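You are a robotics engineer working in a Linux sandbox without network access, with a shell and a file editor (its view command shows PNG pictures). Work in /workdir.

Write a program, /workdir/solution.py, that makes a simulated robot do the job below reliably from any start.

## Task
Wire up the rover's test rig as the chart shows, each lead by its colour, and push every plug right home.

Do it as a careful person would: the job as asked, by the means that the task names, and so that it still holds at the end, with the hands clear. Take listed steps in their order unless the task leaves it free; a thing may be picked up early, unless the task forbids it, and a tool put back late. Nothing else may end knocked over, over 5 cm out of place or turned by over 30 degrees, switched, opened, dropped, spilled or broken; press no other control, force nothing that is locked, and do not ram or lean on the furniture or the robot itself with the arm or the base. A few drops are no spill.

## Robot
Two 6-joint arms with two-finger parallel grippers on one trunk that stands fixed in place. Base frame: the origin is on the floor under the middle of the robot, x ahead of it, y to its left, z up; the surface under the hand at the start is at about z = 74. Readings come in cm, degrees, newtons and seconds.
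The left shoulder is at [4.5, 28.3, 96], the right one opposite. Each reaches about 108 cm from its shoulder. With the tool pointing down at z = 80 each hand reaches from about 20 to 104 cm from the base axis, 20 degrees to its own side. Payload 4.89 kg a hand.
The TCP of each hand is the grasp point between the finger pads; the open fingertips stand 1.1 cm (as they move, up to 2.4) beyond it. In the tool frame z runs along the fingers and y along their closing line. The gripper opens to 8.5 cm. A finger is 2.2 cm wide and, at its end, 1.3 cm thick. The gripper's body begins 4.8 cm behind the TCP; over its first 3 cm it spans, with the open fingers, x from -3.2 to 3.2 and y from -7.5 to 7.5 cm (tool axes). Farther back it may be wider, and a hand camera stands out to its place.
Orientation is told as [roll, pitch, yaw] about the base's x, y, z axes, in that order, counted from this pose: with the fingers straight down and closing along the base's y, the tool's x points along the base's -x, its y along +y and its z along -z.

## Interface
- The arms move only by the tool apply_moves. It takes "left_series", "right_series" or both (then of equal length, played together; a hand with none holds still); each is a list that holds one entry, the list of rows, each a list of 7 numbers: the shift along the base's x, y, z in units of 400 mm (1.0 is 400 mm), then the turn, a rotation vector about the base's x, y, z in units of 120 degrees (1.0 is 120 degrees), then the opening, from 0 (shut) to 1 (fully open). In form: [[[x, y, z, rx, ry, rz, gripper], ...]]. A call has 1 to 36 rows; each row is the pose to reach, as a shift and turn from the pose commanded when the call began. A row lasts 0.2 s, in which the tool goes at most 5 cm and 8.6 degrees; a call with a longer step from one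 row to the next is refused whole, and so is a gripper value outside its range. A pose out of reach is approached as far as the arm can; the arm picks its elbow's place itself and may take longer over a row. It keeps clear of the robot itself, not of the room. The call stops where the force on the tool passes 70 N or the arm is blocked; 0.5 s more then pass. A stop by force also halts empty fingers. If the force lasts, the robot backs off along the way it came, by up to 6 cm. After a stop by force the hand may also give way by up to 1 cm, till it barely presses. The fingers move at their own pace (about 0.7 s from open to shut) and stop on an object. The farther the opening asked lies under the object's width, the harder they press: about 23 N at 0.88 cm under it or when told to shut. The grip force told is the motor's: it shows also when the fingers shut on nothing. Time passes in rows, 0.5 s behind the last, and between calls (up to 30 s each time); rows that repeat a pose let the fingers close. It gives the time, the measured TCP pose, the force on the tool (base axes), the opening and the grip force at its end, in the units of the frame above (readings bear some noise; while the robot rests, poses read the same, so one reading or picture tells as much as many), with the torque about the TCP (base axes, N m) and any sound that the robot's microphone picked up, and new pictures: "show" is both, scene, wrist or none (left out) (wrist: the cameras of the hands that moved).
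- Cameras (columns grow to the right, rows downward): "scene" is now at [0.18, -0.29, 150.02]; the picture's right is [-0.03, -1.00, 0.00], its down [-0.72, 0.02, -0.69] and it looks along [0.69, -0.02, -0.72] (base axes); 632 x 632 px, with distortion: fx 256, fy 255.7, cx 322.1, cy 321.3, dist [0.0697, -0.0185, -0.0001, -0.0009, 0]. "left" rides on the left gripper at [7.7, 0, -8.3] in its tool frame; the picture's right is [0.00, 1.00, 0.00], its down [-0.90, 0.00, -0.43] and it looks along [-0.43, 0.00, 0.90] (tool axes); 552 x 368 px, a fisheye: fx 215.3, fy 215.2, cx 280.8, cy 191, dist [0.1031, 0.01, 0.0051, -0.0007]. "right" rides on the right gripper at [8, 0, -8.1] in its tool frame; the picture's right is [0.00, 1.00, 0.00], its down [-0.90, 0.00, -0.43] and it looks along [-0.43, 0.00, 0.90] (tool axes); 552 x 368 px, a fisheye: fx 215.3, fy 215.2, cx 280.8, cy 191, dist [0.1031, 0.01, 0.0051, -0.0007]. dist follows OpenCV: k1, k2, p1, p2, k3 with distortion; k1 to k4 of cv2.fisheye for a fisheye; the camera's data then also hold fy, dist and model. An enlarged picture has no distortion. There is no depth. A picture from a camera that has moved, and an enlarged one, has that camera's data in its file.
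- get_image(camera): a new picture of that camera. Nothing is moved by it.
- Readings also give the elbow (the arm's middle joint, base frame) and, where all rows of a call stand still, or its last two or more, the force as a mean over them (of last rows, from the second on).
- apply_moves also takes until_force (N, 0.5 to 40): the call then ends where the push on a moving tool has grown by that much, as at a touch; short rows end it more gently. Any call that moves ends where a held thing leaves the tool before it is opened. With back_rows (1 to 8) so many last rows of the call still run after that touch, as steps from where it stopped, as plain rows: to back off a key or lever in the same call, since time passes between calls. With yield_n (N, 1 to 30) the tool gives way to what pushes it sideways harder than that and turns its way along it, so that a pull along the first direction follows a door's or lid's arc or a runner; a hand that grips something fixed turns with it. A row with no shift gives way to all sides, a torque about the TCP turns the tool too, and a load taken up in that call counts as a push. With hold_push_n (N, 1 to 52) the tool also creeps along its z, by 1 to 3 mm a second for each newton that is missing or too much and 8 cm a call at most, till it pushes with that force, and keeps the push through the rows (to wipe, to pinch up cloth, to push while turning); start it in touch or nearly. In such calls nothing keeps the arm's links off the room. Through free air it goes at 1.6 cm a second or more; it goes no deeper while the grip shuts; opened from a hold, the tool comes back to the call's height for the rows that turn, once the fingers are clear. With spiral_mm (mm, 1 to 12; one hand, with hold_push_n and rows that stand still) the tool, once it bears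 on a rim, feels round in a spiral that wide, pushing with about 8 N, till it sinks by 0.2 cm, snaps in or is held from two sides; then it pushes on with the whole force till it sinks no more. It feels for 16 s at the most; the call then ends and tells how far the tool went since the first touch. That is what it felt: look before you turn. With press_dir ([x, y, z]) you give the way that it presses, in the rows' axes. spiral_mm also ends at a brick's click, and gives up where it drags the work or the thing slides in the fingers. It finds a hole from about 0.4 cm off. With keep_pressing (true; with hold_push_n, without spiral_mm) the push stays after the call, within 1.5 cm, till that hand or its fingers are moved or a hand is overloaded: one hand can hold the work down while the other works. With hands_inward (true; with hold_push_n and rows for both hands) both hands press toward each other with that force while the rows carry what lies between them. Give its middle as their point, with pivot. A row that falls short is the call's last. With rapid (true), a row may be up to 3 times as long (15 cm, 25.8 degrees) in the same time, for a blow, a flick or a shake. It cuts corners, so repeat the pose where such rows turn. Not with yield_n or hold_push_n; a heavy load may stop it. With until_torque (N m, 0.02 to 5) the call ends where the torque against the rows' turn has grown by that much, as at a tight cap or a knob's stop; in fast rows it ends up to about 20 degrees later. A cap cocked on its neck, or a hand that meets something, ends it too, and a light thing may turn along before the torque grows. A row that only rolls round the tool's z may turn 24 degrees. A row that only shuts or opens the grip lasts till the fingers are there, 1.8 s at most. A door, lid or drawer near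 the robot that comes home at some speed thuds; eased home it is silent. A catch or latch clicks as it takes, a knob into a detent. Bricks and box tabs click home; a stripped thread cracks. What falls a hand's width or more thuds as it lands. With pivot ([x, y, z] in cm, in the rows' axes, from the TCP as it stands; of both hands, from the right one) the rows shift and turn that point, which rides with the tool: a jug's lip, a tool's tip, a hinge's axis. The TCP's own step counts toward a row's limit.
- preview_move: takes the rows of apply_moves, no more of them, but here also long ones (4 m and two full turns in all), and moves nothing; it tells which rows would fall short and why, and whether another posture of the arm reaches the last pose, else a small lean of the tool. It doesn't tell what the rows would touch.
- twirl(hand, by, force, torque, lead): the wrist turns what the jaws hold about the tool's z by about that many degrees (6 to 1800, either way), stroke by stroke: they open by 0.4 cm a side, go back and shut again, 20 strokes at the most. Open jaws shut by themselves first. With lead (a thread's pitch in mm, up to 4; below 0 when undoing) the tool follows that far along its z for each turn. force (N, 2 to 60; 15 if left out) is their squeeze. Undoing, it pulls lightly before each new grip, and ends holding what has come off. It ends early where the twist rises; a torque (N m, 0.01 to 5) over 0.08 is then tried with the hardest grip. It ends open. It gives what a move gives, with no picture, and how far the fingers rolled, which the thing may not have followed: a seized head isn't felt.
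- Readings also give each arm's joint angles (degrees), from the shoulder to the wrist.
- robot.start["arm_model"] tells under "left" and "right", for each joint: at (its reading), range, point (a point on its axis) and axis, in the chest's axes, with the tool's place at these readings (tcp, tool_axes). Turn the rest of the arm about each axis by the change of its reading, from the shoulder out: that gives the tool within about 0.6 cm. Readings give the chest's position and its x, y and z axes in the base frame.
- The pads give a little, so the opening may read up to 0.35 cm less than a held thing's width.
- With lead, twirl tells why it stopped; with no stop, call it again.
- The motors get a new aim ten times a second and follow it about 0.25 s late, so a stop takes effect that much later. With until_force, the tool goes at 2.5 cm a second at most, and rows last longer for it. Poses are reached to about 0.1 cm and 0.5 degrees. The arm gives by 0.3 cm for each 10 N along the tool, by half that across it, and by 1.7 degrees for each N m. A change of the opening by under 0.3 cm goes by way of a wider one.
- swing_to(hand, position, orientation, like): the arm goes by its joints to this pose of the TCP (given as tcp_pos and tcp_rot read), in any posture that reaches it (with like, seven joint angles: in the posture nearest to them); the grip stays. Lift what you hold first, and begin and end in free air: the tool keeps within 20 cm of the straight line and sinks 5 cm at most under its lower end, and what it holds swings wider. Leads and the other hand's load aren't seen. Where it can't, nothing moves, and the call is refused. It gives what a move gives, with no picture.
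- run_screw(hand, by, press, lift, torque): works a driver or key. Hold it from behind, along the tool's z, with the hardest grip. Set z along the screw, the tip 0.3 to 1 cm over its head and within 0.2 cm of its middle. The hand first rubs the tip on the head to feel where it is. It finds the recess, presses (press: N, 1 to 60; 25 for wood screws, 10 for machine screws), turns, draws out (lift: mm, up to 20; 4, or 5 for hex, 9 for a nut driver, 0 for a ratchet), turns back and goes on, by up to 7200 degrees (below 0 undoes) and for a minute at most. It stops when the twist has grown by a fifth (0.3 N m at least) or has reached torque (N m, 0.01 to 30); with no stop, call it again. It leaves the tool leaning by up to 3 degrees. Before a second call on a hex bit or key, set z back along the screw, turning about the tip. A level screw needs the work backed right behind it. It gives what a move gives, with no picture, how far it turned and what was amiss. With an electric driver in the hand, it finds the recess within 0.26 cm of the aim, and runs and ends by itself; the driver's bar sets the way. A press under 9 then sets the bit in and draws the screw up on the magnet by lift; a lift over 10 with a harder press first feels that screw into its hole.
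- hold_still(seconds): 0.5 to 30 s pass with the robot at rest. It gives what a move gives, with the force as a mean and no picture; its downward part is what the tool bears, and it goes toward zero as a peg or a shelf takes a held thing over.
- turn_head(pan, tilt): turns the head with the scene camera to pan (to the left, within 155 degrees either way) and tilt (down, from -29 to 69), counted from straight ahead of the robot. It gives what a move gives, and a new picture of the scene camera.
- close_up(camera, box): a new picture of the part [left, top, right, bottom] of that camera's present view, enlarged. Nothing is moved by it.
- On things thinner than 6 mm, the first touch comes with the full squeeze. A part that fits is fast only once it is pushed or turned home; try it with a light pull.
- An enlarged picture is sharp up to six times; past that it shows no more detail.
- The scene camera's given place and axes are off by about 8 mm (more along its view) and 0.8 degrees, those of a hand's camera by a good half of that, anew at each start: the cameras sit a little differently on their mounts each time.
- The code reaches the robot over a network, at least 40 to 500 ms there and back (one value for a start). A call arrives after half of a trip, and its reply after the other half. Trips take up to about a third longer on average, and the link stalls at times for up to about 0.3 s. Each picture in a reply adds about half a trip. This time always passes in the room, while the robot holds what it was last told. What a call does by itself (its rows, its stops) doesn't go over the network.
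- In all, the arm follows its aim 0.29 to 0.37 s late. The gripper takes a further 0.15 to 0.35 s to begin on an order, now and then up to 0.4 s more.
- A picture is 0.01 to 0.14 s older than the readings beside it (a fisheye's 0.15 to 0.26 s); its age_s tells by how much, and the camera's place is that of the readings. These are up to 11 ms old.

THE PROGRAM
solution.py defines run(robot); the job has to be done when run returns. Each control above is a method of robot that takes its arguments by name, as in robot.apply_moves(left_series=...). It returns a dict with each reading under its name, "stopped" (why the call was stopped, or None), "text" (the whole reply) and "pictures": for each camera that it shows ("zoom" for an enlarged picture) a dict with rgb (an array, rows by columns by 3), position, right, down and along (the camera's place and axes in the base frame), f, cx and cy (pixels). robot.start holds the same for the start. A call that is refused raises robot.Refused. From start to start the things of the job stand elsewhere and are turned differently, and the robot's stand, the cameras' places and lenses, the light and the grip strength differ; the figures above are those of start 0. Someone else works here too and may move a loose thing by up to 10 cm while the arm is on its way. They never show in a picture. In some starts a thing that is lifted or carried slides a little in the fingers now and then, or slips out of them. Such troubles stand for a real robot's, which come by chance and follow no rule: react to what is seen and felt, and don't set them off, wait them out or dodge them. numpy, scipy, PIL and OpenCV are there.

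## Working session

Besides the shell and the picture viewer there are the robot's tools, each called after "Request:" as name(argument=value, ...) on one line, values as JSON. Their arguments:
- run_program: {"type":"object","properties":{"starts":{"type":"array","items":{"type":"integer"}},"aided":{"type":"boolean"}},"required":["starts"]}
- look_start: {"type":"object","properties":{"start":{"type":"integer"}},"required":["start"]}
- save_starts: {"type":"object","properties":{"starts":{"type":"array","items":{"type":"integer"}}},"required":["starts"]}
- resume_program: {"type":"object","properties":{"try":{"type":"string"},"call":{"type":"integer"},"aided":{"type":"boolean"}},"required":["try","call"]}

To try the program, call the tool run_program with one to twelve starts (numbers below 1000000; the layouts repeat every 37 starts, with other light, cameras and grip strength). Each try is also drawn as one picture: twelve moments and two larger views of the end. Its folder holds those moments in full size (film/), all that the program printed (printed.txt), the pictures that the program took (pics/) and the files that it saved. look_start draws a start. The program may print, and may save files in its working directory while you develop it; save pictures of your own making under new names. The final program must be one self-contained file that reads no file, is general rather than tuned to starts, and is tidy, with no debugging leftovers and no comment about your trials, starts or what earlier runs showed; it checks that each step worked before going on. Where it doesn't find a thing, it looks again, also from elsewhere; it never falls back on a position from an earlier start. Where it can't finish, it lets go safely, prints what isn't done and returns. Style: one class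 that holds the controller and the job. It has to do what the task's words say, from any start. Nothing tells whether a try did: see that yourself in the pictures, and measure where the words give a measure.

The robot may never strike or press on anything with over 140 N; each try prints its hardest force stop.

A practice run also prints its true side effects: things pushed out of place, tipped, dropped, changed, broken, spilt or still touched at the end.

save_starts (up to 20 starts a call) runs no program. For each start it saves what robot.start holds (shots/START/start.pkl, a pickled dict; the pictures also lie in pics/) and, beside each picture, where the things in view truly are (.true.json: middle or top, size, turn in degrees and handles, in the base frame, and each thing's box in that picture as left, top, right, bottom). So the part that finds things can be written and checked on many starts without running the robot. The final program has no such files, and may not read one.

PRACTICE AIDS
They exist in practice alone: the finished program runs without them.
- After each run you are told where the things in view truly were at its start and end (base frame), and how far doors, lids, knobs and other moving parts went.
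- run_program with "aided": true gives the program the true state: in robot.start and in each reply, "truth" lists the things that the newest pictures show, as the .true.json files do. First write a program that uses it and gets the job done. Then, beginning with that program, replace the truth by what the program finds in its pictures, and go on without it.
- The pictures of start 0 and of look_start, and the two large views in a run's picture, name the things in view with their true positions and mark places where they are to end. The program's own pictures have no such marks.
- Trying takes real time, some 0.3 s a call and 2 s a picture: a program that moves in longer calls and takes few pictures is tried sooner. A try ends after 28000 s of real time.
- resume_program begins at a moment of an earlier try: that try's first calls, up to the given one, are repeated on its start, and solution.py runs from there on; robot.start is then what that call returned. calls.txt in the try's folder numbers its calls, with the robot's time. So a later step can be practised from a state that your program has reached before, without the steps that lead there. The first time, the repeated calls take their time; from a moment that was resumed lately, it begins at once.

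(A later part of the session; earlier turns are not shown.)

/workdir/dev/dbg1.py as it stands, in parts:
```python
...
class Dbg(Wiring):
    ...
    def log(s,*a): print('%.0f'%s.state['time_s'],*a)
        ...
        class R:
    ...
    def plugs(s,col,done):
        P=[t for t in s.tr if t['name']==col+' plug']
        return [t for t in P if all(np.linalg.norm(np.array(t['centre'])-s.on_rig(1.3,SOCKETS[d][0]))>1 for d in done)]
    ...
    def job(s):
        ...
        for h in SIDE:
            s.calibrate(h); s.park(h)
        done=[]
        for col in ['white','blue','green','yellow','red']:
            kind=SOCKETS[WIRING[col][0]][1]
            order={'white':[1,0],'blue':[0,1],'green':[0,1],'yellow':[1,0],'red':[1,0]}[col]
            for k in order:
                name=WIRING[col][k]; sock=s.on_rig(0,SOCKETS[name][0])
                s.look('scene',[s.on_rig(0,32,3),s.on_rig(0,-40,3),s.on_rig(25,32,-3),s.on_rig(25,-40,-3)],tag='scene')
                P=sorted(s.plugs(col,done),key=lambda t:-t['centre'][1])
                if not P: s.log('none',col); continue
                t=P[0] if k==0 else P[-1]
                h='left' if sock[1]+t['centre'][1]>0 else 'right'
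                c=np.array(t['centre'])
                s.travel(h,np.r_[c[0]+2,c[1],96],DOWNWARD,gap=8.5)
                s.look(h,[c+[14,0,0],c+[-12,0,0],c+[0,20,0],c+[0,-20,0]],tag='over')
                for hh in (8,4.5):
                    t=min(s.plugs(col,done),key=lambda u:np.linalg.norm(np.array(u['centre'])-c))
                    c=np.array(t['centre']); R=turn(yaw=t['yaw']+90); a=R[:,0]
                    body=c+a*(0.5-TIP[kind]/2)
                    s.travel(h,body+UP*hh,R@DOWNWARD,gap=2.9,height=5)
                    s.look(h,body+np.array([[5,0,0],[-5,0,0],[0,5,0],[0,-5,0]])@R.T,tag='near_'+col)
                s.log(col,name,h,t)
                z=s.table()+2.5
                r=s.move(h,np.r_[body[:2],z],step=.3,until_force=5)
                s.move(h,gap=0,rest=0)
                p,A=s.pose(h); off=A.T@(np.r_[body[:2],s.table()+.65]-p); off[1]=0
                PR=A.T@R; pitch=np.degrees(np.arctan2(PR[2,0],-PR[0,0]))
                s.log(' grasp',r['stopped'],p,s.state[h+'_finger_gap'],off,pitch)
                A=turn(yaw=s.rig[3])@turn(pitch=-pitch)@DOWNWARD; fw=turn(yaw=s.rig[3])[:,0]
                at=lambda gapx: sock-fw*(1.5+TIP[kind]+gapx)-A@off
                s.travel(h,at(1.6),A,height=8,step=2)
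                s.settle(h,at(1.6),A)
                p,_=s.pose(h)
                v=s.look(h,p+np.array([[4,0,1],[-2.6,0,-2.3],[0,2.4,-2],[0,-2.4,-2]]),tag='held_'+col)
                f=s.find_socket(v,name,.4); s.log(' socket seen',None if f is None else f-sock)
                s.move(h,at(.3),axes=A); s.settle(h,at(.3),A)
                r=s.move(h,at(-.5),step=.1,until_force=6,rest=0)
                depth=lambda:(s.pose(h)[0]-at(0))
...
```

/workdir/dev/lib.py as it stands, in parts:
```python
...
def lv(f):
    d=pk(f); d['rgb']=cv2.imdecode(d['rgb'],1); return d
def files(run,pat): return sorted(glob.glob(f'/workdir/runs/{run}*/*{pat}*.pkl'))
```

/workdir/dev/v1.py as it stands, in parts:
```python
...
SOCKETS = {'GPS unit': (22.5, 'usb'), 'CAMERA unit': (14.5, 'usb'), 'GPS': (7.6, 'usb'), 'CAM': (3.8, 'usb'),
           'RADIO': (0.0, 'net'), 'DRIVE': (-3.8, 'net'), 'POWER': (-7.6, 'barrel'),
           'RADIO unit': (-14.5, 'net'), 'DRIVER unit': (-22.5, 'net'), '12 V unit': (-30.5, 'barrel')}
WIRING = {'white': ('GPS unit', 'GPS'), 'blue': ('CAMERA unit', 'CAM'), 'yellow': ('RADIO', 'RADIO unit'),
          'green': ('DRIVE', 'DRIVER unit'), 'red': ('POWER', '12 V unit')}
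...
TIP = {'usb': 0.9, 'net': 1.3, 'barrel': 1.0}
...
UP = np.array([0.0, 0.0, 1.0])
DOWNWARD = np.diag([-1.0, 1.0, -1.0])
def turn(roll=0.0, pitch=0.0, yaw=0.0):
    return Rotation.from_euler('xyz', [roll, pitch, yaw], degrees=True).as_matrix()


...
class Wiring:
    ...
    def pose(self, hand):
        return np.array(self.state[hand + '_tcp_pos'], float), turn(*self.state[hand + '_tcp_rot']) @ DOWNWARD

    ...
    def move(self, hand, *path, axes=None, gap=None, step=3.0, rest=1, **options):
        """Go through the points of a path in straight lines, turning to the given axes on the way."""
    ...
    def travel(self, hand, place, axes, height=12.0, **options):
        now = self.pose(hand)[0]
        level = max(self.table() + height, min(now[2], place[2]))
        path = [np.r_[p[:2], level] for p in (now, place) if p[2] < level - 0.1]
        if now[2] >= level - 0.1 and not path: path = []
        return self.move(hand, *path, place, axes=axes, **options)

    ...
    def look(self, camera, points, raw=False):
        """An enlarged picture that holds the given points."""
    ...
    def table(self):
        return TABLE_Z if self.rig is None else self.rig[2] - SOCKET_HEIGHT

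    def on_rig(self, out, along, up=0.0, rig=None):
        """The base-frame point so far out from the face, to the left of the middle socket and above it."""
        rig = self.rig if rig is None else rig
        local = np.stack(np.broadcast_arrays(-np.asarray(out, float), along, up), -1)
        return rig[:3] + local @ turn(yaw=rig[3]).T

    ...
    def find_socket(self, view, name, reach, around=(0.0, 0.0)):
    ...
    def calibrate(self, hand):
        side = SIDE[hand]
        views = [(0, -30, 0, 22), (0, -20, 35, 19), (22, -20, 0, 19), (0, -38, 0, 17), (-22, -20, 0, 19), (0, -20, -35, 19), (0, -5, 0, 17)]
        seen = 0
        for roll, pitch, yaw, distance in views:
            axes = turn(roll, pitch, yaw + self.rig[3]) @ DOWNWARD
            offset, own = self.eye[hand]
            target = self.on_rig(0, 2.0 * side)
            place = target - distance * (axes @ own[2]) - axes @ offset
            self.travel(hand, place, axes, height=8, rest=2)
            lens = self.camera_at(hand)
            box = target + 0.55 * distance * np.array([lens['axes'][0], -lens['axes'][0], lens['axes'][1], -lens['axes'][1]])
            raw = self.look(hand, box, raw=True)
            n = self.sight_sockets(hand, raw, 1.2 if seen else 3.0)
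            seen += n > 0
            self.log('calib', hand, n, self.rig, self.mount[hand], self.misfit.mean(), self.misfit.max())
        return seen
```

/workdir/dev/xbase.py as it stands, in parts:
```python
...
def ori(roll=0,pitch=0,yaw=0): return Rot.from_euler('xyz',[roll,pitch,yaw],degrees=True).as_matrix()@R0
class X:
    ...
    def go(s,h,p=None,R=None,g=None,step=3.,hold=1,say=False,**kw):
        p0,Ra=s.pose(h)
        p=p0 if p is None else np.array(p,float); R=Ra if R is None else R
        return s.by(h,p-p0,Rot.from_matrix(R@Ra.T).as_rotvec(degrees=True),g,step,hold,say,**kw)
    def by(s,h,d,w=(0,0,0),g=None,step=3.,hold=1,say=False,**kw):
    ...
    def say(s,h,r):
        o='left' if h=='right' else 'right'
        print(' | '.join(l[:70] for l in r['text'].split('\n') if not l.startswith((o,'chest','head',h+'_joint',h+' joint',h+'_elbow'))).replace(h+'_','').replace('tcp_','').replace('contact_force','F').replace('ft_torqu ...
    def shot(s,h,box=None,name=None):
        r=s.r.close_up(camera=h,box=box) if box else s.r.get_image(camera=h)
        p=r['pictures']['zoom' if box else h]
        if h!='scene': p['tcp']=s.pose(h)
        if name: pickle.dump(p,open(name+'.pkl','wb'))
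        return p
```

View /workdir/dev/o.png

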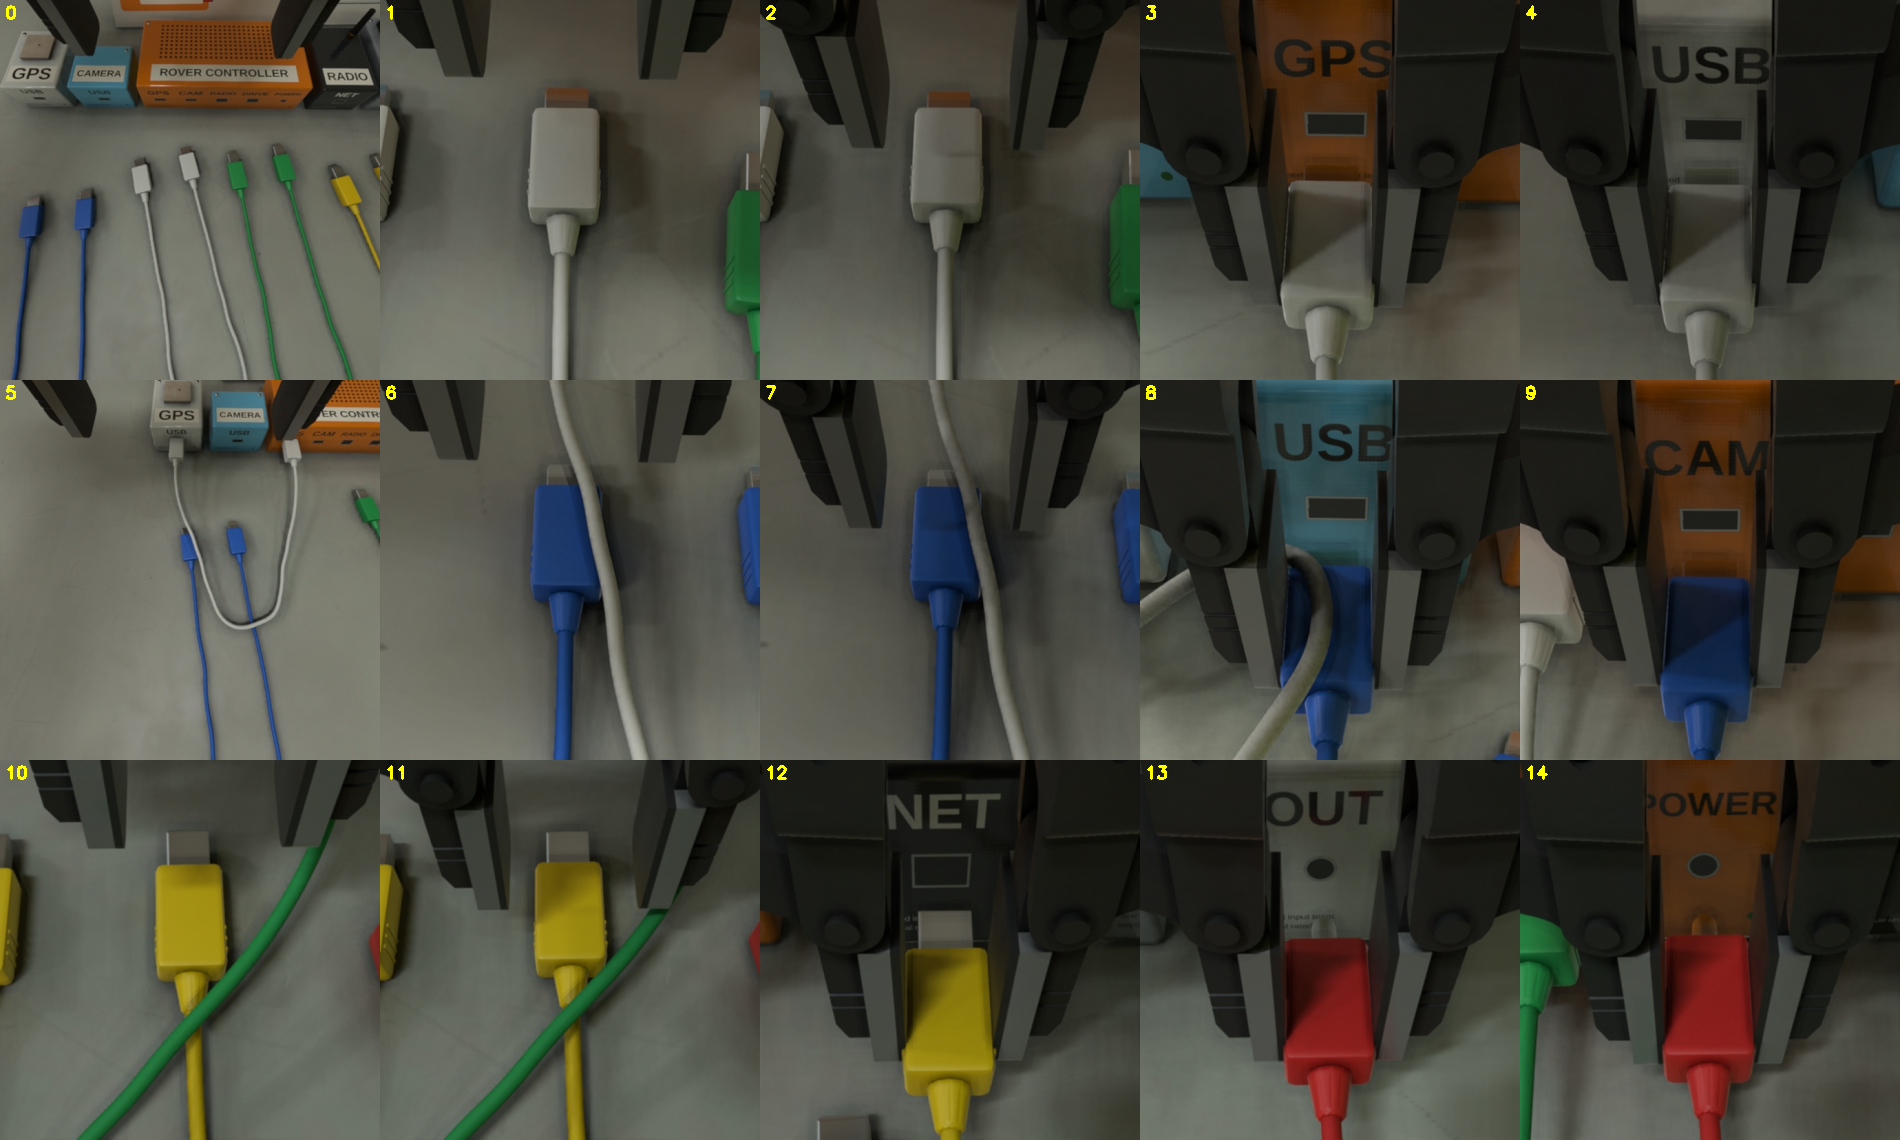

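```bash
cd /workdir; awk '$2>76 && $2<84' runs/008_start0/calls.txt; awk '$2>139 && $2<160' runs/008_start0/calls.txt;  cat dev/xbase.py > solution.py; cat >> solution.py <<'E'
def run(robot):
    x=X(robot); h='left'; x.grip[h]=0
    p0=np.array([84.49-2.4,9.16,76.87+1.81])
    def fine(p):
        x.go(h,p,ori()); x.go(h,p,ori())
    for dy,dz in [(0,0),(.3,0),(0,.3),(-.2,-.3)]:
        fine(p0+[-.4,dy,dz])
        print('---',dy,dz,x.st['left_tcp_pos'],x.st['time_s'])
        r=x.by(h,[0,0,0],hold=2,hold_push_n=17,spiral_mm=5,press_dir=[1,0,0]); print(r['text'].split('\n')[-1]); x.say(h,r)
        if dy==dz==0: x.shot(h,[220,190,340,310],'t0')
        for i in range(12):
            r=x.by(h,[-.2,0,0],hold=0,say=(dy==dz==0))
            if r['left_tcp_pos'][0]<p0[0]-.1: break
        x.shot(h,[220,190,340,310],f't{dy}{dz}')
E
```

```text
43 77.3 s apply_moves
44 78.6 s apply_moves
45 79.8 s apply_moves
46 81.1 s apply_moves
47 81.4 s close_up
48 82.8 s apply_moves
83 139.3 s apply_moves
84 140.8 s apply_moves
85 142.0 s apply_moves
86 143.7 s apply_moves
87 145.3 s apply_moves
88 148.3 s apply_moves
89 148.5 s close_up
90 151.9 s apply_moves
91 152.2 s close_up
92 154.4 s apply_moves
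93 154.7 s close_up
94 156.3 s apply_moves
95 156.5 s close_up
96 159.5 s apply_moves
```

Request:
resume_program(try="008_start0", call=46, aided=true)

```text
start 0: the program ran to its end; ended at 149 s after 41 calls; force stops 0; side effects: rig white lead b is still touched; picture: runs/009_start0/film.png
truly, at the start (base frame, cm): white lead middle [64.0, 4.8, 74.3]; white plug middle [75.2, 10.8, 74.6], turned -75.0 degrees; white plug middle [76.7, 5.4, 74.6], turned -75.0 degrees; blue lead middle [58.8, 17.7, 74.3]; blue plug middle [70.7, 22.2, 74.6], turned -82.0 degrees; blue plug middle [71.5, 16.7, 74.6], turned -82.0 degrees; yellow lead middle [62.9, -18.1, 74.3]; yellow plug middle [74.4, -12.3, 74.6], turned -76.0 degrees; yellow plug middle [75.8, -17.7, 74.6], turned -76.0 degrees; green lead middle [63.9, -4.9, 74.3]; green plug middle [75.9, -0.1, 74.6], turned -80.0 degrees; green plug middle [76.9, -5.6, 74.6], turned -80.0 degrees; red lead middle [64.9, -31.2, 74.3]; red plug middle [75.5, -24.0, 74.6], turned -68.0 degrees; red plug middle [77.5, -29.2, 74.6], turned -68.0 degrees
truly, at the end (base frame, cm): white lead middle [68.6, 7.8, 75.0]; white plug middle [78.5, 14.1, 74.6], turned -76.0 degrees; white plug middle [81.8, 9.1, 77.0], turned -90.0 degrees; blue lead middle [58.8, 17.7, 74.3]; blue plug middle [70.7, 22.2, 74.6], turned -82.0 degrees; blue plug middle [71.5, 16.7, 74.6], turned -82.0 degrees; yellow lead middle [62.9, -18.1, 74.3]; yellow plug middle [74.4, -12.3, 74.6], turned -76.0 degrees; yellow plug middle [75.8, -17.7, 74.6], turned -76.0 degrees; green lead middle [63.9, -4.9, 74.3]; green plug middle [75.9, -0.1, 74.6], turned -80.0 degrees; green plug middle [76.9, -5.6, 74.6],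 turned -80.0 degrees; red lead middle [64.9, -31.2, 74.3]; red plug middle [75.5, -24.0, 74.6], turned -68.0 degrees; red plug middle [77.5, -29.2, 74.6], turned -68.0 degrees; wiring chart middle [108.3, -3.5, 87.3], turned -88.0 degrees
0.0, 2.3, 0.4] | F: [-0.2, 0.3, -0.8] | T: [0.01, 0.0, 0.0] | gap: 1.8 | gf: 22.9
--- 0.3 0 [81.66, 9.47, 78.66] 103.2
time_s: 110.2 | pos: [83.07, 9.11, 78.75] | rot: [0.2, 2.8, -0.1] | F: [-2.5, 0.2, -1.4] | mean force: [-7.24, -0.38, -0.25] | T: [-0.01, -0.03, 0.02] | gap: 1.8 | gf: 22.5 | the left tool went since the first touch: [0.91, -0.32, 0.06] | heard: snap | stopped in row 3 (left hand): it sank and bears again, or is held from
stopped in row 3 (left hand): it sank and bears again, or is held from two sides; the commanded pose is now the measured one
time_s: 110.2 | pos: [83.07, 9.11, 78.75] | rot: [0.2, 2.8, -0.1] | F: [-2.5, 0.2, -1.4] | mean force: [-7.24, -0.38, -0.25] | T: [-0.01, -0.03, 0.02] | gap: 1.8 | gf: 22.5 | the left tool went since the first touch: [0.91, -0.32, 0.06] | heard: snap | stopped in row 3 (left hand): it sank and bears again, or is held from
--- 0 0.3 [81.66, 9.11, 78.96] 119.6
time_s: 125.5 | pos: [83.1, 9.15, 78.83] | rot: [-0.5, 4.1, 0.0] | F: [-1.9, -0.5, -0.3] | mean force: [-7.77, 0.1, 0.43] | T: [0.03, -0.05, -0.03] | gap: 1.8 | gf: 23.3 | the left tool went since the first touch: [0.94, -0.03, -0.14] | heard: snap | stopped in row 3 (left hand): it sank and bears again, or is held from
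stopped in row 3 (left hand): it sank and bears again, or is held from two sides; the commanded pose is now the measured one
time_s: 125.5 | pos: [83.1, 9.15, 78.83] | rot: [-0.5, 4.1, 0.0] | F: [-1.9, -0.5, -0.3] | mean force: [-7.77, 0.1, 0.43] | T: [0.03, -0.05, -0.03] | gap: 1.8 | gf: 23.3 | the left tool went since the first touch: [0.94, -0.03, -0.14] | heard: snap | stopped in row 3 (left hand): it sank and bears again, or is held from
--- -0.2 -0.3 [81.73, 8.94, 78.31] 134.9
time_s: 141.7 | pos: [83.1, 9.08, 78.75] | rot: [1.4, 3.0, 0.2] | F: [-1.7, 0.5, -0.1] | mean force: [-7.86, 0.58, 0.73] | T: [-0.06, -0.08, 0.0] | gap: 1.8 | gf: 22.9 | the left tool went since the first touch: [0.92, 0.08, 0.41] | heard: snap | stopped in row 3 (left hand): it sank and bears again, or is held from
stopped in row 3 (left hand): it sank and bears again, or is held from two sides; the commanded pose is now the measured one
time_s: 141.7 | pos: [83.1, 9.08, 78.75] | rot: [1.4, 3.0, 0.2] | F: [-1.7, 0.5, -0.1] | mean force: [-7.86, 0.58, 0.73] | T: [-0.06, -0.08, 0.0] | gap: 1.8 | gf: 22.9 | the left tool went since the first touch: [0.92, 0.08, 0.41] | heard: snap | stopped in row 3 (left hand): it sank and bears again, or is held from
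```

```bash
cd /workdir; cut -c1-260 runs/009*/printed.txt | head -30
```

```text
--- 0 0 [81.77, 9.13, 78.63] 82.5
time_s: 93.5 | pos: [83.06, 9.13, 78.66] | rot: [0.0, 2.4, 0.3] | F: [-1.7, -0.1, 0.0] | mean force: [-7.39, 0.07, 0.16] | T: [-0.01, -0.02, -0.03] | gap: 1.8 | gf: 23.0 | the left tool went since the first touch: [0.64, 0.02, 0.07] | heard: snap | stopped in 
stopped in row 3 (left hand): it sank and bears again, or is held from two sides; the commanded pose is now the measured one
time_s: 93.5 | pos: [83.06, 9.13, 78.66] | rot: [0.0, 2.4, 0.3] | F: [-1.7, -0.1, 0.0] | mean force: [-7.39, 0.07, 0.16] | T: [-0.01, -0.02, -0.03] | gap: 1.8 | gf: 23.0 | the left tool went since the first touch: [0.64, 0.02, 0.07] | heard: snap | stopped in 
time_s: 95.0 | pos: [83.05, 9.12, 78.65] | rot: [0.0, 2.1, 0.4] | F: [4.3, 0.5, 0.8] | T: [0.02, 0.0, -0.02] | gap: 1.8 | gf: 22.7
time_s: 96.1 | pos: [83.04, 9.12, 78.64] | rot: [0.0, 1.8, 0.5] | F: [11.0, 0.3, -0.6] | T: [0.0, -0.08, 0.0] | gap: 1.8 | gf: 22.7
time_s: 97.1 | pos: [82.75, 9.13, 78.67] | rot: [-0.1, 1.8, 0.4] | F: [9.1, -0.9, -1.7] | T: [-0.02, -0.16, -0.01] | gap: 1.8 | gf: 22.7
time_s: 98.2 | pos: [82.32, 9.14, 78.67] | rot: [-0.1, 2.1, 0.4] | F: [0.1, -0.2, 1.7] | T: [-0.02, -0.1, -0.01] | gap: 1.8 | gf: 22.5 | heard: pop
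time_s: 99.3 | pos: [82.17, 9.18, 78.7] | rot: [0.0, 2.3, 0.4] | F: [-0.1, 0.1, 0.5] | T: [-0.01, -0.01, 0.09] | gap: 1.8 | gf: 23.3
time_s: 100.3 | pos: [81.86, 9.07, 78.69] | rot: [0.0, 2.3, 0.4] | F: [-0.2, 0.3, -0.8] | T: [0.01, 0.0, 0.0] | gap: 1.8 | gf: 22.9
--- 0.3 0 [81.66, 9.47, 78.66] 103.2
time_s: 110.2 | pos: [83.07, 9.11, 78.75] | rot: [0.2, 2.8, -0.1] | F: [-2.5, 0.2, -1.4] | mean force: [-7.24, -0.38, -0.25] | T: [-0.01, -0.03, 0.02] | gap: 1.8 | gf: 22.5 | the left tool went since the first touch: [0.91, -0.32, 0.06] | heard: snap | stopped
stopped in row 3 (left hand): it sank and bears again, or is held from two sides; the commanded pose is now the measured one
time_s: 110.2 | pos: [83.07, 9.11, 78.75] | rot: [0.2, 2.8, -0.1] | F: [-2.5, 0.2, -1.4] | mean force: [-7.24, -0.38, -0.25] | T: [-0.01, -0.03, 0.02] | gap: 1.8 | gf: 22.5 | the left tool went since the first touch: [0.91, -0.32, 0.06] | heard: snap | stopped
--- 0 0.3 [81.66, 9.11, 78.96] 119.6
time_s: 125.5 | pos: [83.1, 9.15, 78.83] | rot: [-0.5, 4.1, 0.0] | F: [-1.9, -0.5, -0.3] | mean force: [-7.77, 0.1, 0.43] | T: [0.03, -0.05, -0.03] | gap: 1.8 | gf: 23.3 | the left tool went since the first touch: [0.94, -0.03, -0.14] | heard: snap | stopped i
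stopped in row 3 (left hand): it sank and bears again, or is held from two sides; the commanded pose is now the measured one
time_s: 125.5 | pos: [83.1, 9.15, 78.83] | rot: [-0.5, 4.1, 0.0] | F: [-1.9, -0.5, -0.3] | mean force: [-7.77, 0.1, 0.43] | T: [0.03, -0.05, -0.03] | gap: 1.8 | gf: 23.3 | the left tool went since the first touch: [0.94, -0.03, -0.14] | heard: snap | stopped i
--- -0.2 -0.3 [81.73, 8.94, 78.31] 134.9
time_s: 141.7 | pos: [83.1, 9.08, 78.75] | rot: [1.4, 3.0, 0.2] | F: [-1.7, 0.5, -0.1] | mean force: [-7.86, 0.58, 0.73] | T: [-0.06, -0.08, 0.0] | gap: 1.8 | gf: 22.9 | the left tool went since the first touch: [0.92, 0.08, 0.41] | heard: snap | stopped in ro
stopped in row 3 (left hand): it sank and bears again, or is held from two sides; the commanded pose is now the measured one
time_s: 141.7 | pos: [83.1, 9.08, 78.75] | rot: [1.4, 3.0, 0.2] | F: [-1.7, 0.5, -0.1] | mean force: [-7.86, 0.58, 0.73] | T: [-0.06, -0.08, 0.0] | gap: 1.8 | gf: 22.9 | the left tool went since the first touch: [0.92, 0.08, 0.41] | heard: snap | stopped in ro
```

```bash
cd /workdir/dev; python3 -c "
from lib import *
for f in files('008','scene'):
    d=lv(f); print(os.path.basename(f)[:3],[(t['name'][0],*t['centre'],t['yaw'],t.get('tilt')) for t in d['truth'] if 'plug' in t['name'] and t['centre'][2]>75.5][:5])
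for f in files('008','held'):
    d=lv(f); c=f.split('_')[-1][:-4]; p,A=d['tcp'][d['camera']]
    t=min([t for t in d['truth'] if t['name']==c+' plug'],key=lambda t:np.linalg.norm(t['centre']-p)); print(c,(t['centre']-p).round(2),t['yaw'],t.get('tilt'),t['foot_top_z'])
"
```

```text
015 []
020 [('w', 82.9, 9.1, 76.9, -90.0, 88)]
025 [('w', 82.8, 24.0, 76.8, -90.0, 90), ('w', 82.9, 9.1, 76.9, -90.0, 88)]
030 [('w', 82.9, 9.1, 76.8, -90.0, 89)]
035 [('w', 82.8, 9.2, 76.6, -91.0, 95), ('b', 82.9, 5.3, 76.8, -90.0, 90)]
040 [('w', 82.8, 9.2, 76.6, -91.0, 95), ('b', 82.9, 5.3, 76.8, -90.0, 90), ('g', 83.1, -2.2, 76.8, -90.0, 90)]
045 [('w', 82.8, 9.2, 76.6, -91.0, 95), ('b', 82.9, 5.3, 76.8, -90.0, 90), ('g', 83.1, -2.2, 76.8, -90.0, 90), ('g', 83.1, -20.9, 76.8, -90.0, 89)]
050 [('w', 82.8, 9.2, 76.6, -91.0, 95), ('b', 82.9, 5.3, 76.8, -90.0, 90), ('y', 83.1, -12.9, 76.8, -90.0, 90), ('g', 83.1, -2.3, 76.8, -90.0, 90), ('g', 83.1, -20.9, 76.7, -91.0, 92)]
055 [('w', 82.8, 9.2, 76.6, -91.0, 95), ('b', 82.9, 5.3, 76.8, -90.0, 90), ('y', 83.0, 1.6, 76.8, -90.0, 89), ('y', 83.1, -13.0, 76.8, -90.0, 91), ('g', 83.1, -2.3, 76.8, -90.0, 90)]
060 [('w', 82.8, 9.2, 76.6, -91.0, 95), ('b', 82.9, 5.3, 76.8, -90.0, 90), ('y', 83.0, 1.6, 76.8, -90.0, 89), ('y', 83.1, -13.0, 76.8, -90.0, 91), ('g', 83.1, -2.3, 76.8, -90.0, 90)]
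065 [('w', 82.8, 9.2, 76.6, -91.0, 95), ('b', 82.9, 5.3, 76.8, -90.0, 90), ('y', 83.0, 1.6, 76.8, -90.0, 89), ('y', 83.1, -13.0, 76.8, -90.0, 91), ('g', 83.1, -2.3, 76.8, -90.0, 90)]
white [-0.01 -0.01 -1.71] -90.0 90 [76.2, 77.5]
white [-0.16 -0.03 -1.73] -90.0 90 [76.3, 77.6]
blue [-0.09 -0.01 -1.79] -90.0 90 [76.2, 77.6]
blue [-0.18  0.   -2.08] -90.0 90 [76.3, 77.6]
green [ 0.24  0.03 -1.82] -90.0 90 [76.2, 77.6]
green [ 0.19  0.   -1.79] -90.0 90 [76.3, 77.6]
yellow [-0.04 -0.01 -2.  ] -90.0 93 [76.2, 77.7]
yellow [ 0.18  0.   -1.88] -91.0 91 [76.2, 77.6]
red [-0.01 -0.02 -1.94] -90.0 91 [76.2, 77.6]
red [-0.01  0.   -1.79] -91.0 90 [76.2, 77.6]
```

```bash
cd /workdir/dev; python3 - <<'E'
s=open('v1.py').read()
s=s.replace("""views = [(0, -30, 0, 22), (0, -20, 35, 19), (22, -20, 0, 19), (0, -38, 0, 17), (-22, -20, 0, 19), (0, -20, -35, 19), (0, -5, 0, 17)]""",
"""views = [(2, 0, -30, 0, 22), (2, 0, -20, -30 * side, 19), (2, 22 * side, -15, 0, 19), (8, 0, -38, 0, 18), (12, 0, -5, 0, 18), (18, -22 * side, -20, 25 * side, 20)]""")
s=s.replace("for roll, pitch, yaw, distance in views","for along, roll, pitch, yaw, distance in views").replace("self.on_rig(0, 2.0 * side)","self.on_rig(0, along * side)")
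open('v1.py','w').write(s)
d=open('dbg1.py').read()
d=d[:d.index("        done=[]")]+'''        done=[]
        s.look('scene',[s.on_rig(0,32,3),s.on_rig(0,-40,3),s.on_rig(25,32,-3),s.on_rig(25,-40,-3)],tag='scene')
        tr=s.tr
        for col,name,h,k in [('white','GPS unit','left',0),(['red','yellow','green'][int(s.rig[1]*10)%3],'DRIVE','right',-1)]:
                kind=SOCKETS[WIRING[col][0]][1]; sock=s.on_rig(0,SOCKETS[name][0]); s.tr=tr
                t=sorted(s.plugs(col,done),key=lambda t:-t['centre'][1])[k]
                c=np.array(t['centre']); R=turn(yaw=t['yaw']+90); a=R[:,0]
                body=c+a*(0.5-TIP[kind]/2)
                s.travel(h,body+UP*8,R@DOWNWARD,gap=2.9,height=5,step=4.5)
                s.look(h,body+np.array([[5,0,0],[-7,0,0],[0,6,0],[0,-6,0]])@R.T,tag='near_'+col)
                s.move(h,body+UP*4)
                r=s.move(h,np.r_[body[:2],s.table()+2.5],step=.4,until_force=5,rest=0)
                s.move(h,gap=0,rest=0)
                box=lambda:s.pose(h)[0]+np.array([[-4,0,-1],[3.2,0,2.3],[0,2.4,2],[0,-2.4,2]])@s.pose(h)[1].T
                s.look(h,box(),tag='grip_'+col)
                p,A=s.pose(h); off=A.T@(np.r_[body[:2],s.table()+.65]-p); off[1]=0
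                A=turn(yaw=s.rig[3])@DOWNWARD; fw=turn(yaw=s.rig[3])[:,0]
                at=lambda gapx: sock-fw*(1.5+TIP[kind]+gapx)-A@off
                s.travel(h,at(1.6),A,height=6.7,step=2)
                v=s.look(h,box(),tag='held_'+col)
                f=s.find_socket(v,name,.4); s.log(' socket seen',None if f is None else f-sock,s.state[h+'_finger_gap'])
def run(robot): Dbg(robot).job()
'''
open('dbg2.py','w').write(d)
E
cat v1.py dbg2.py > ../solution.py
```

```text
(no output)
```

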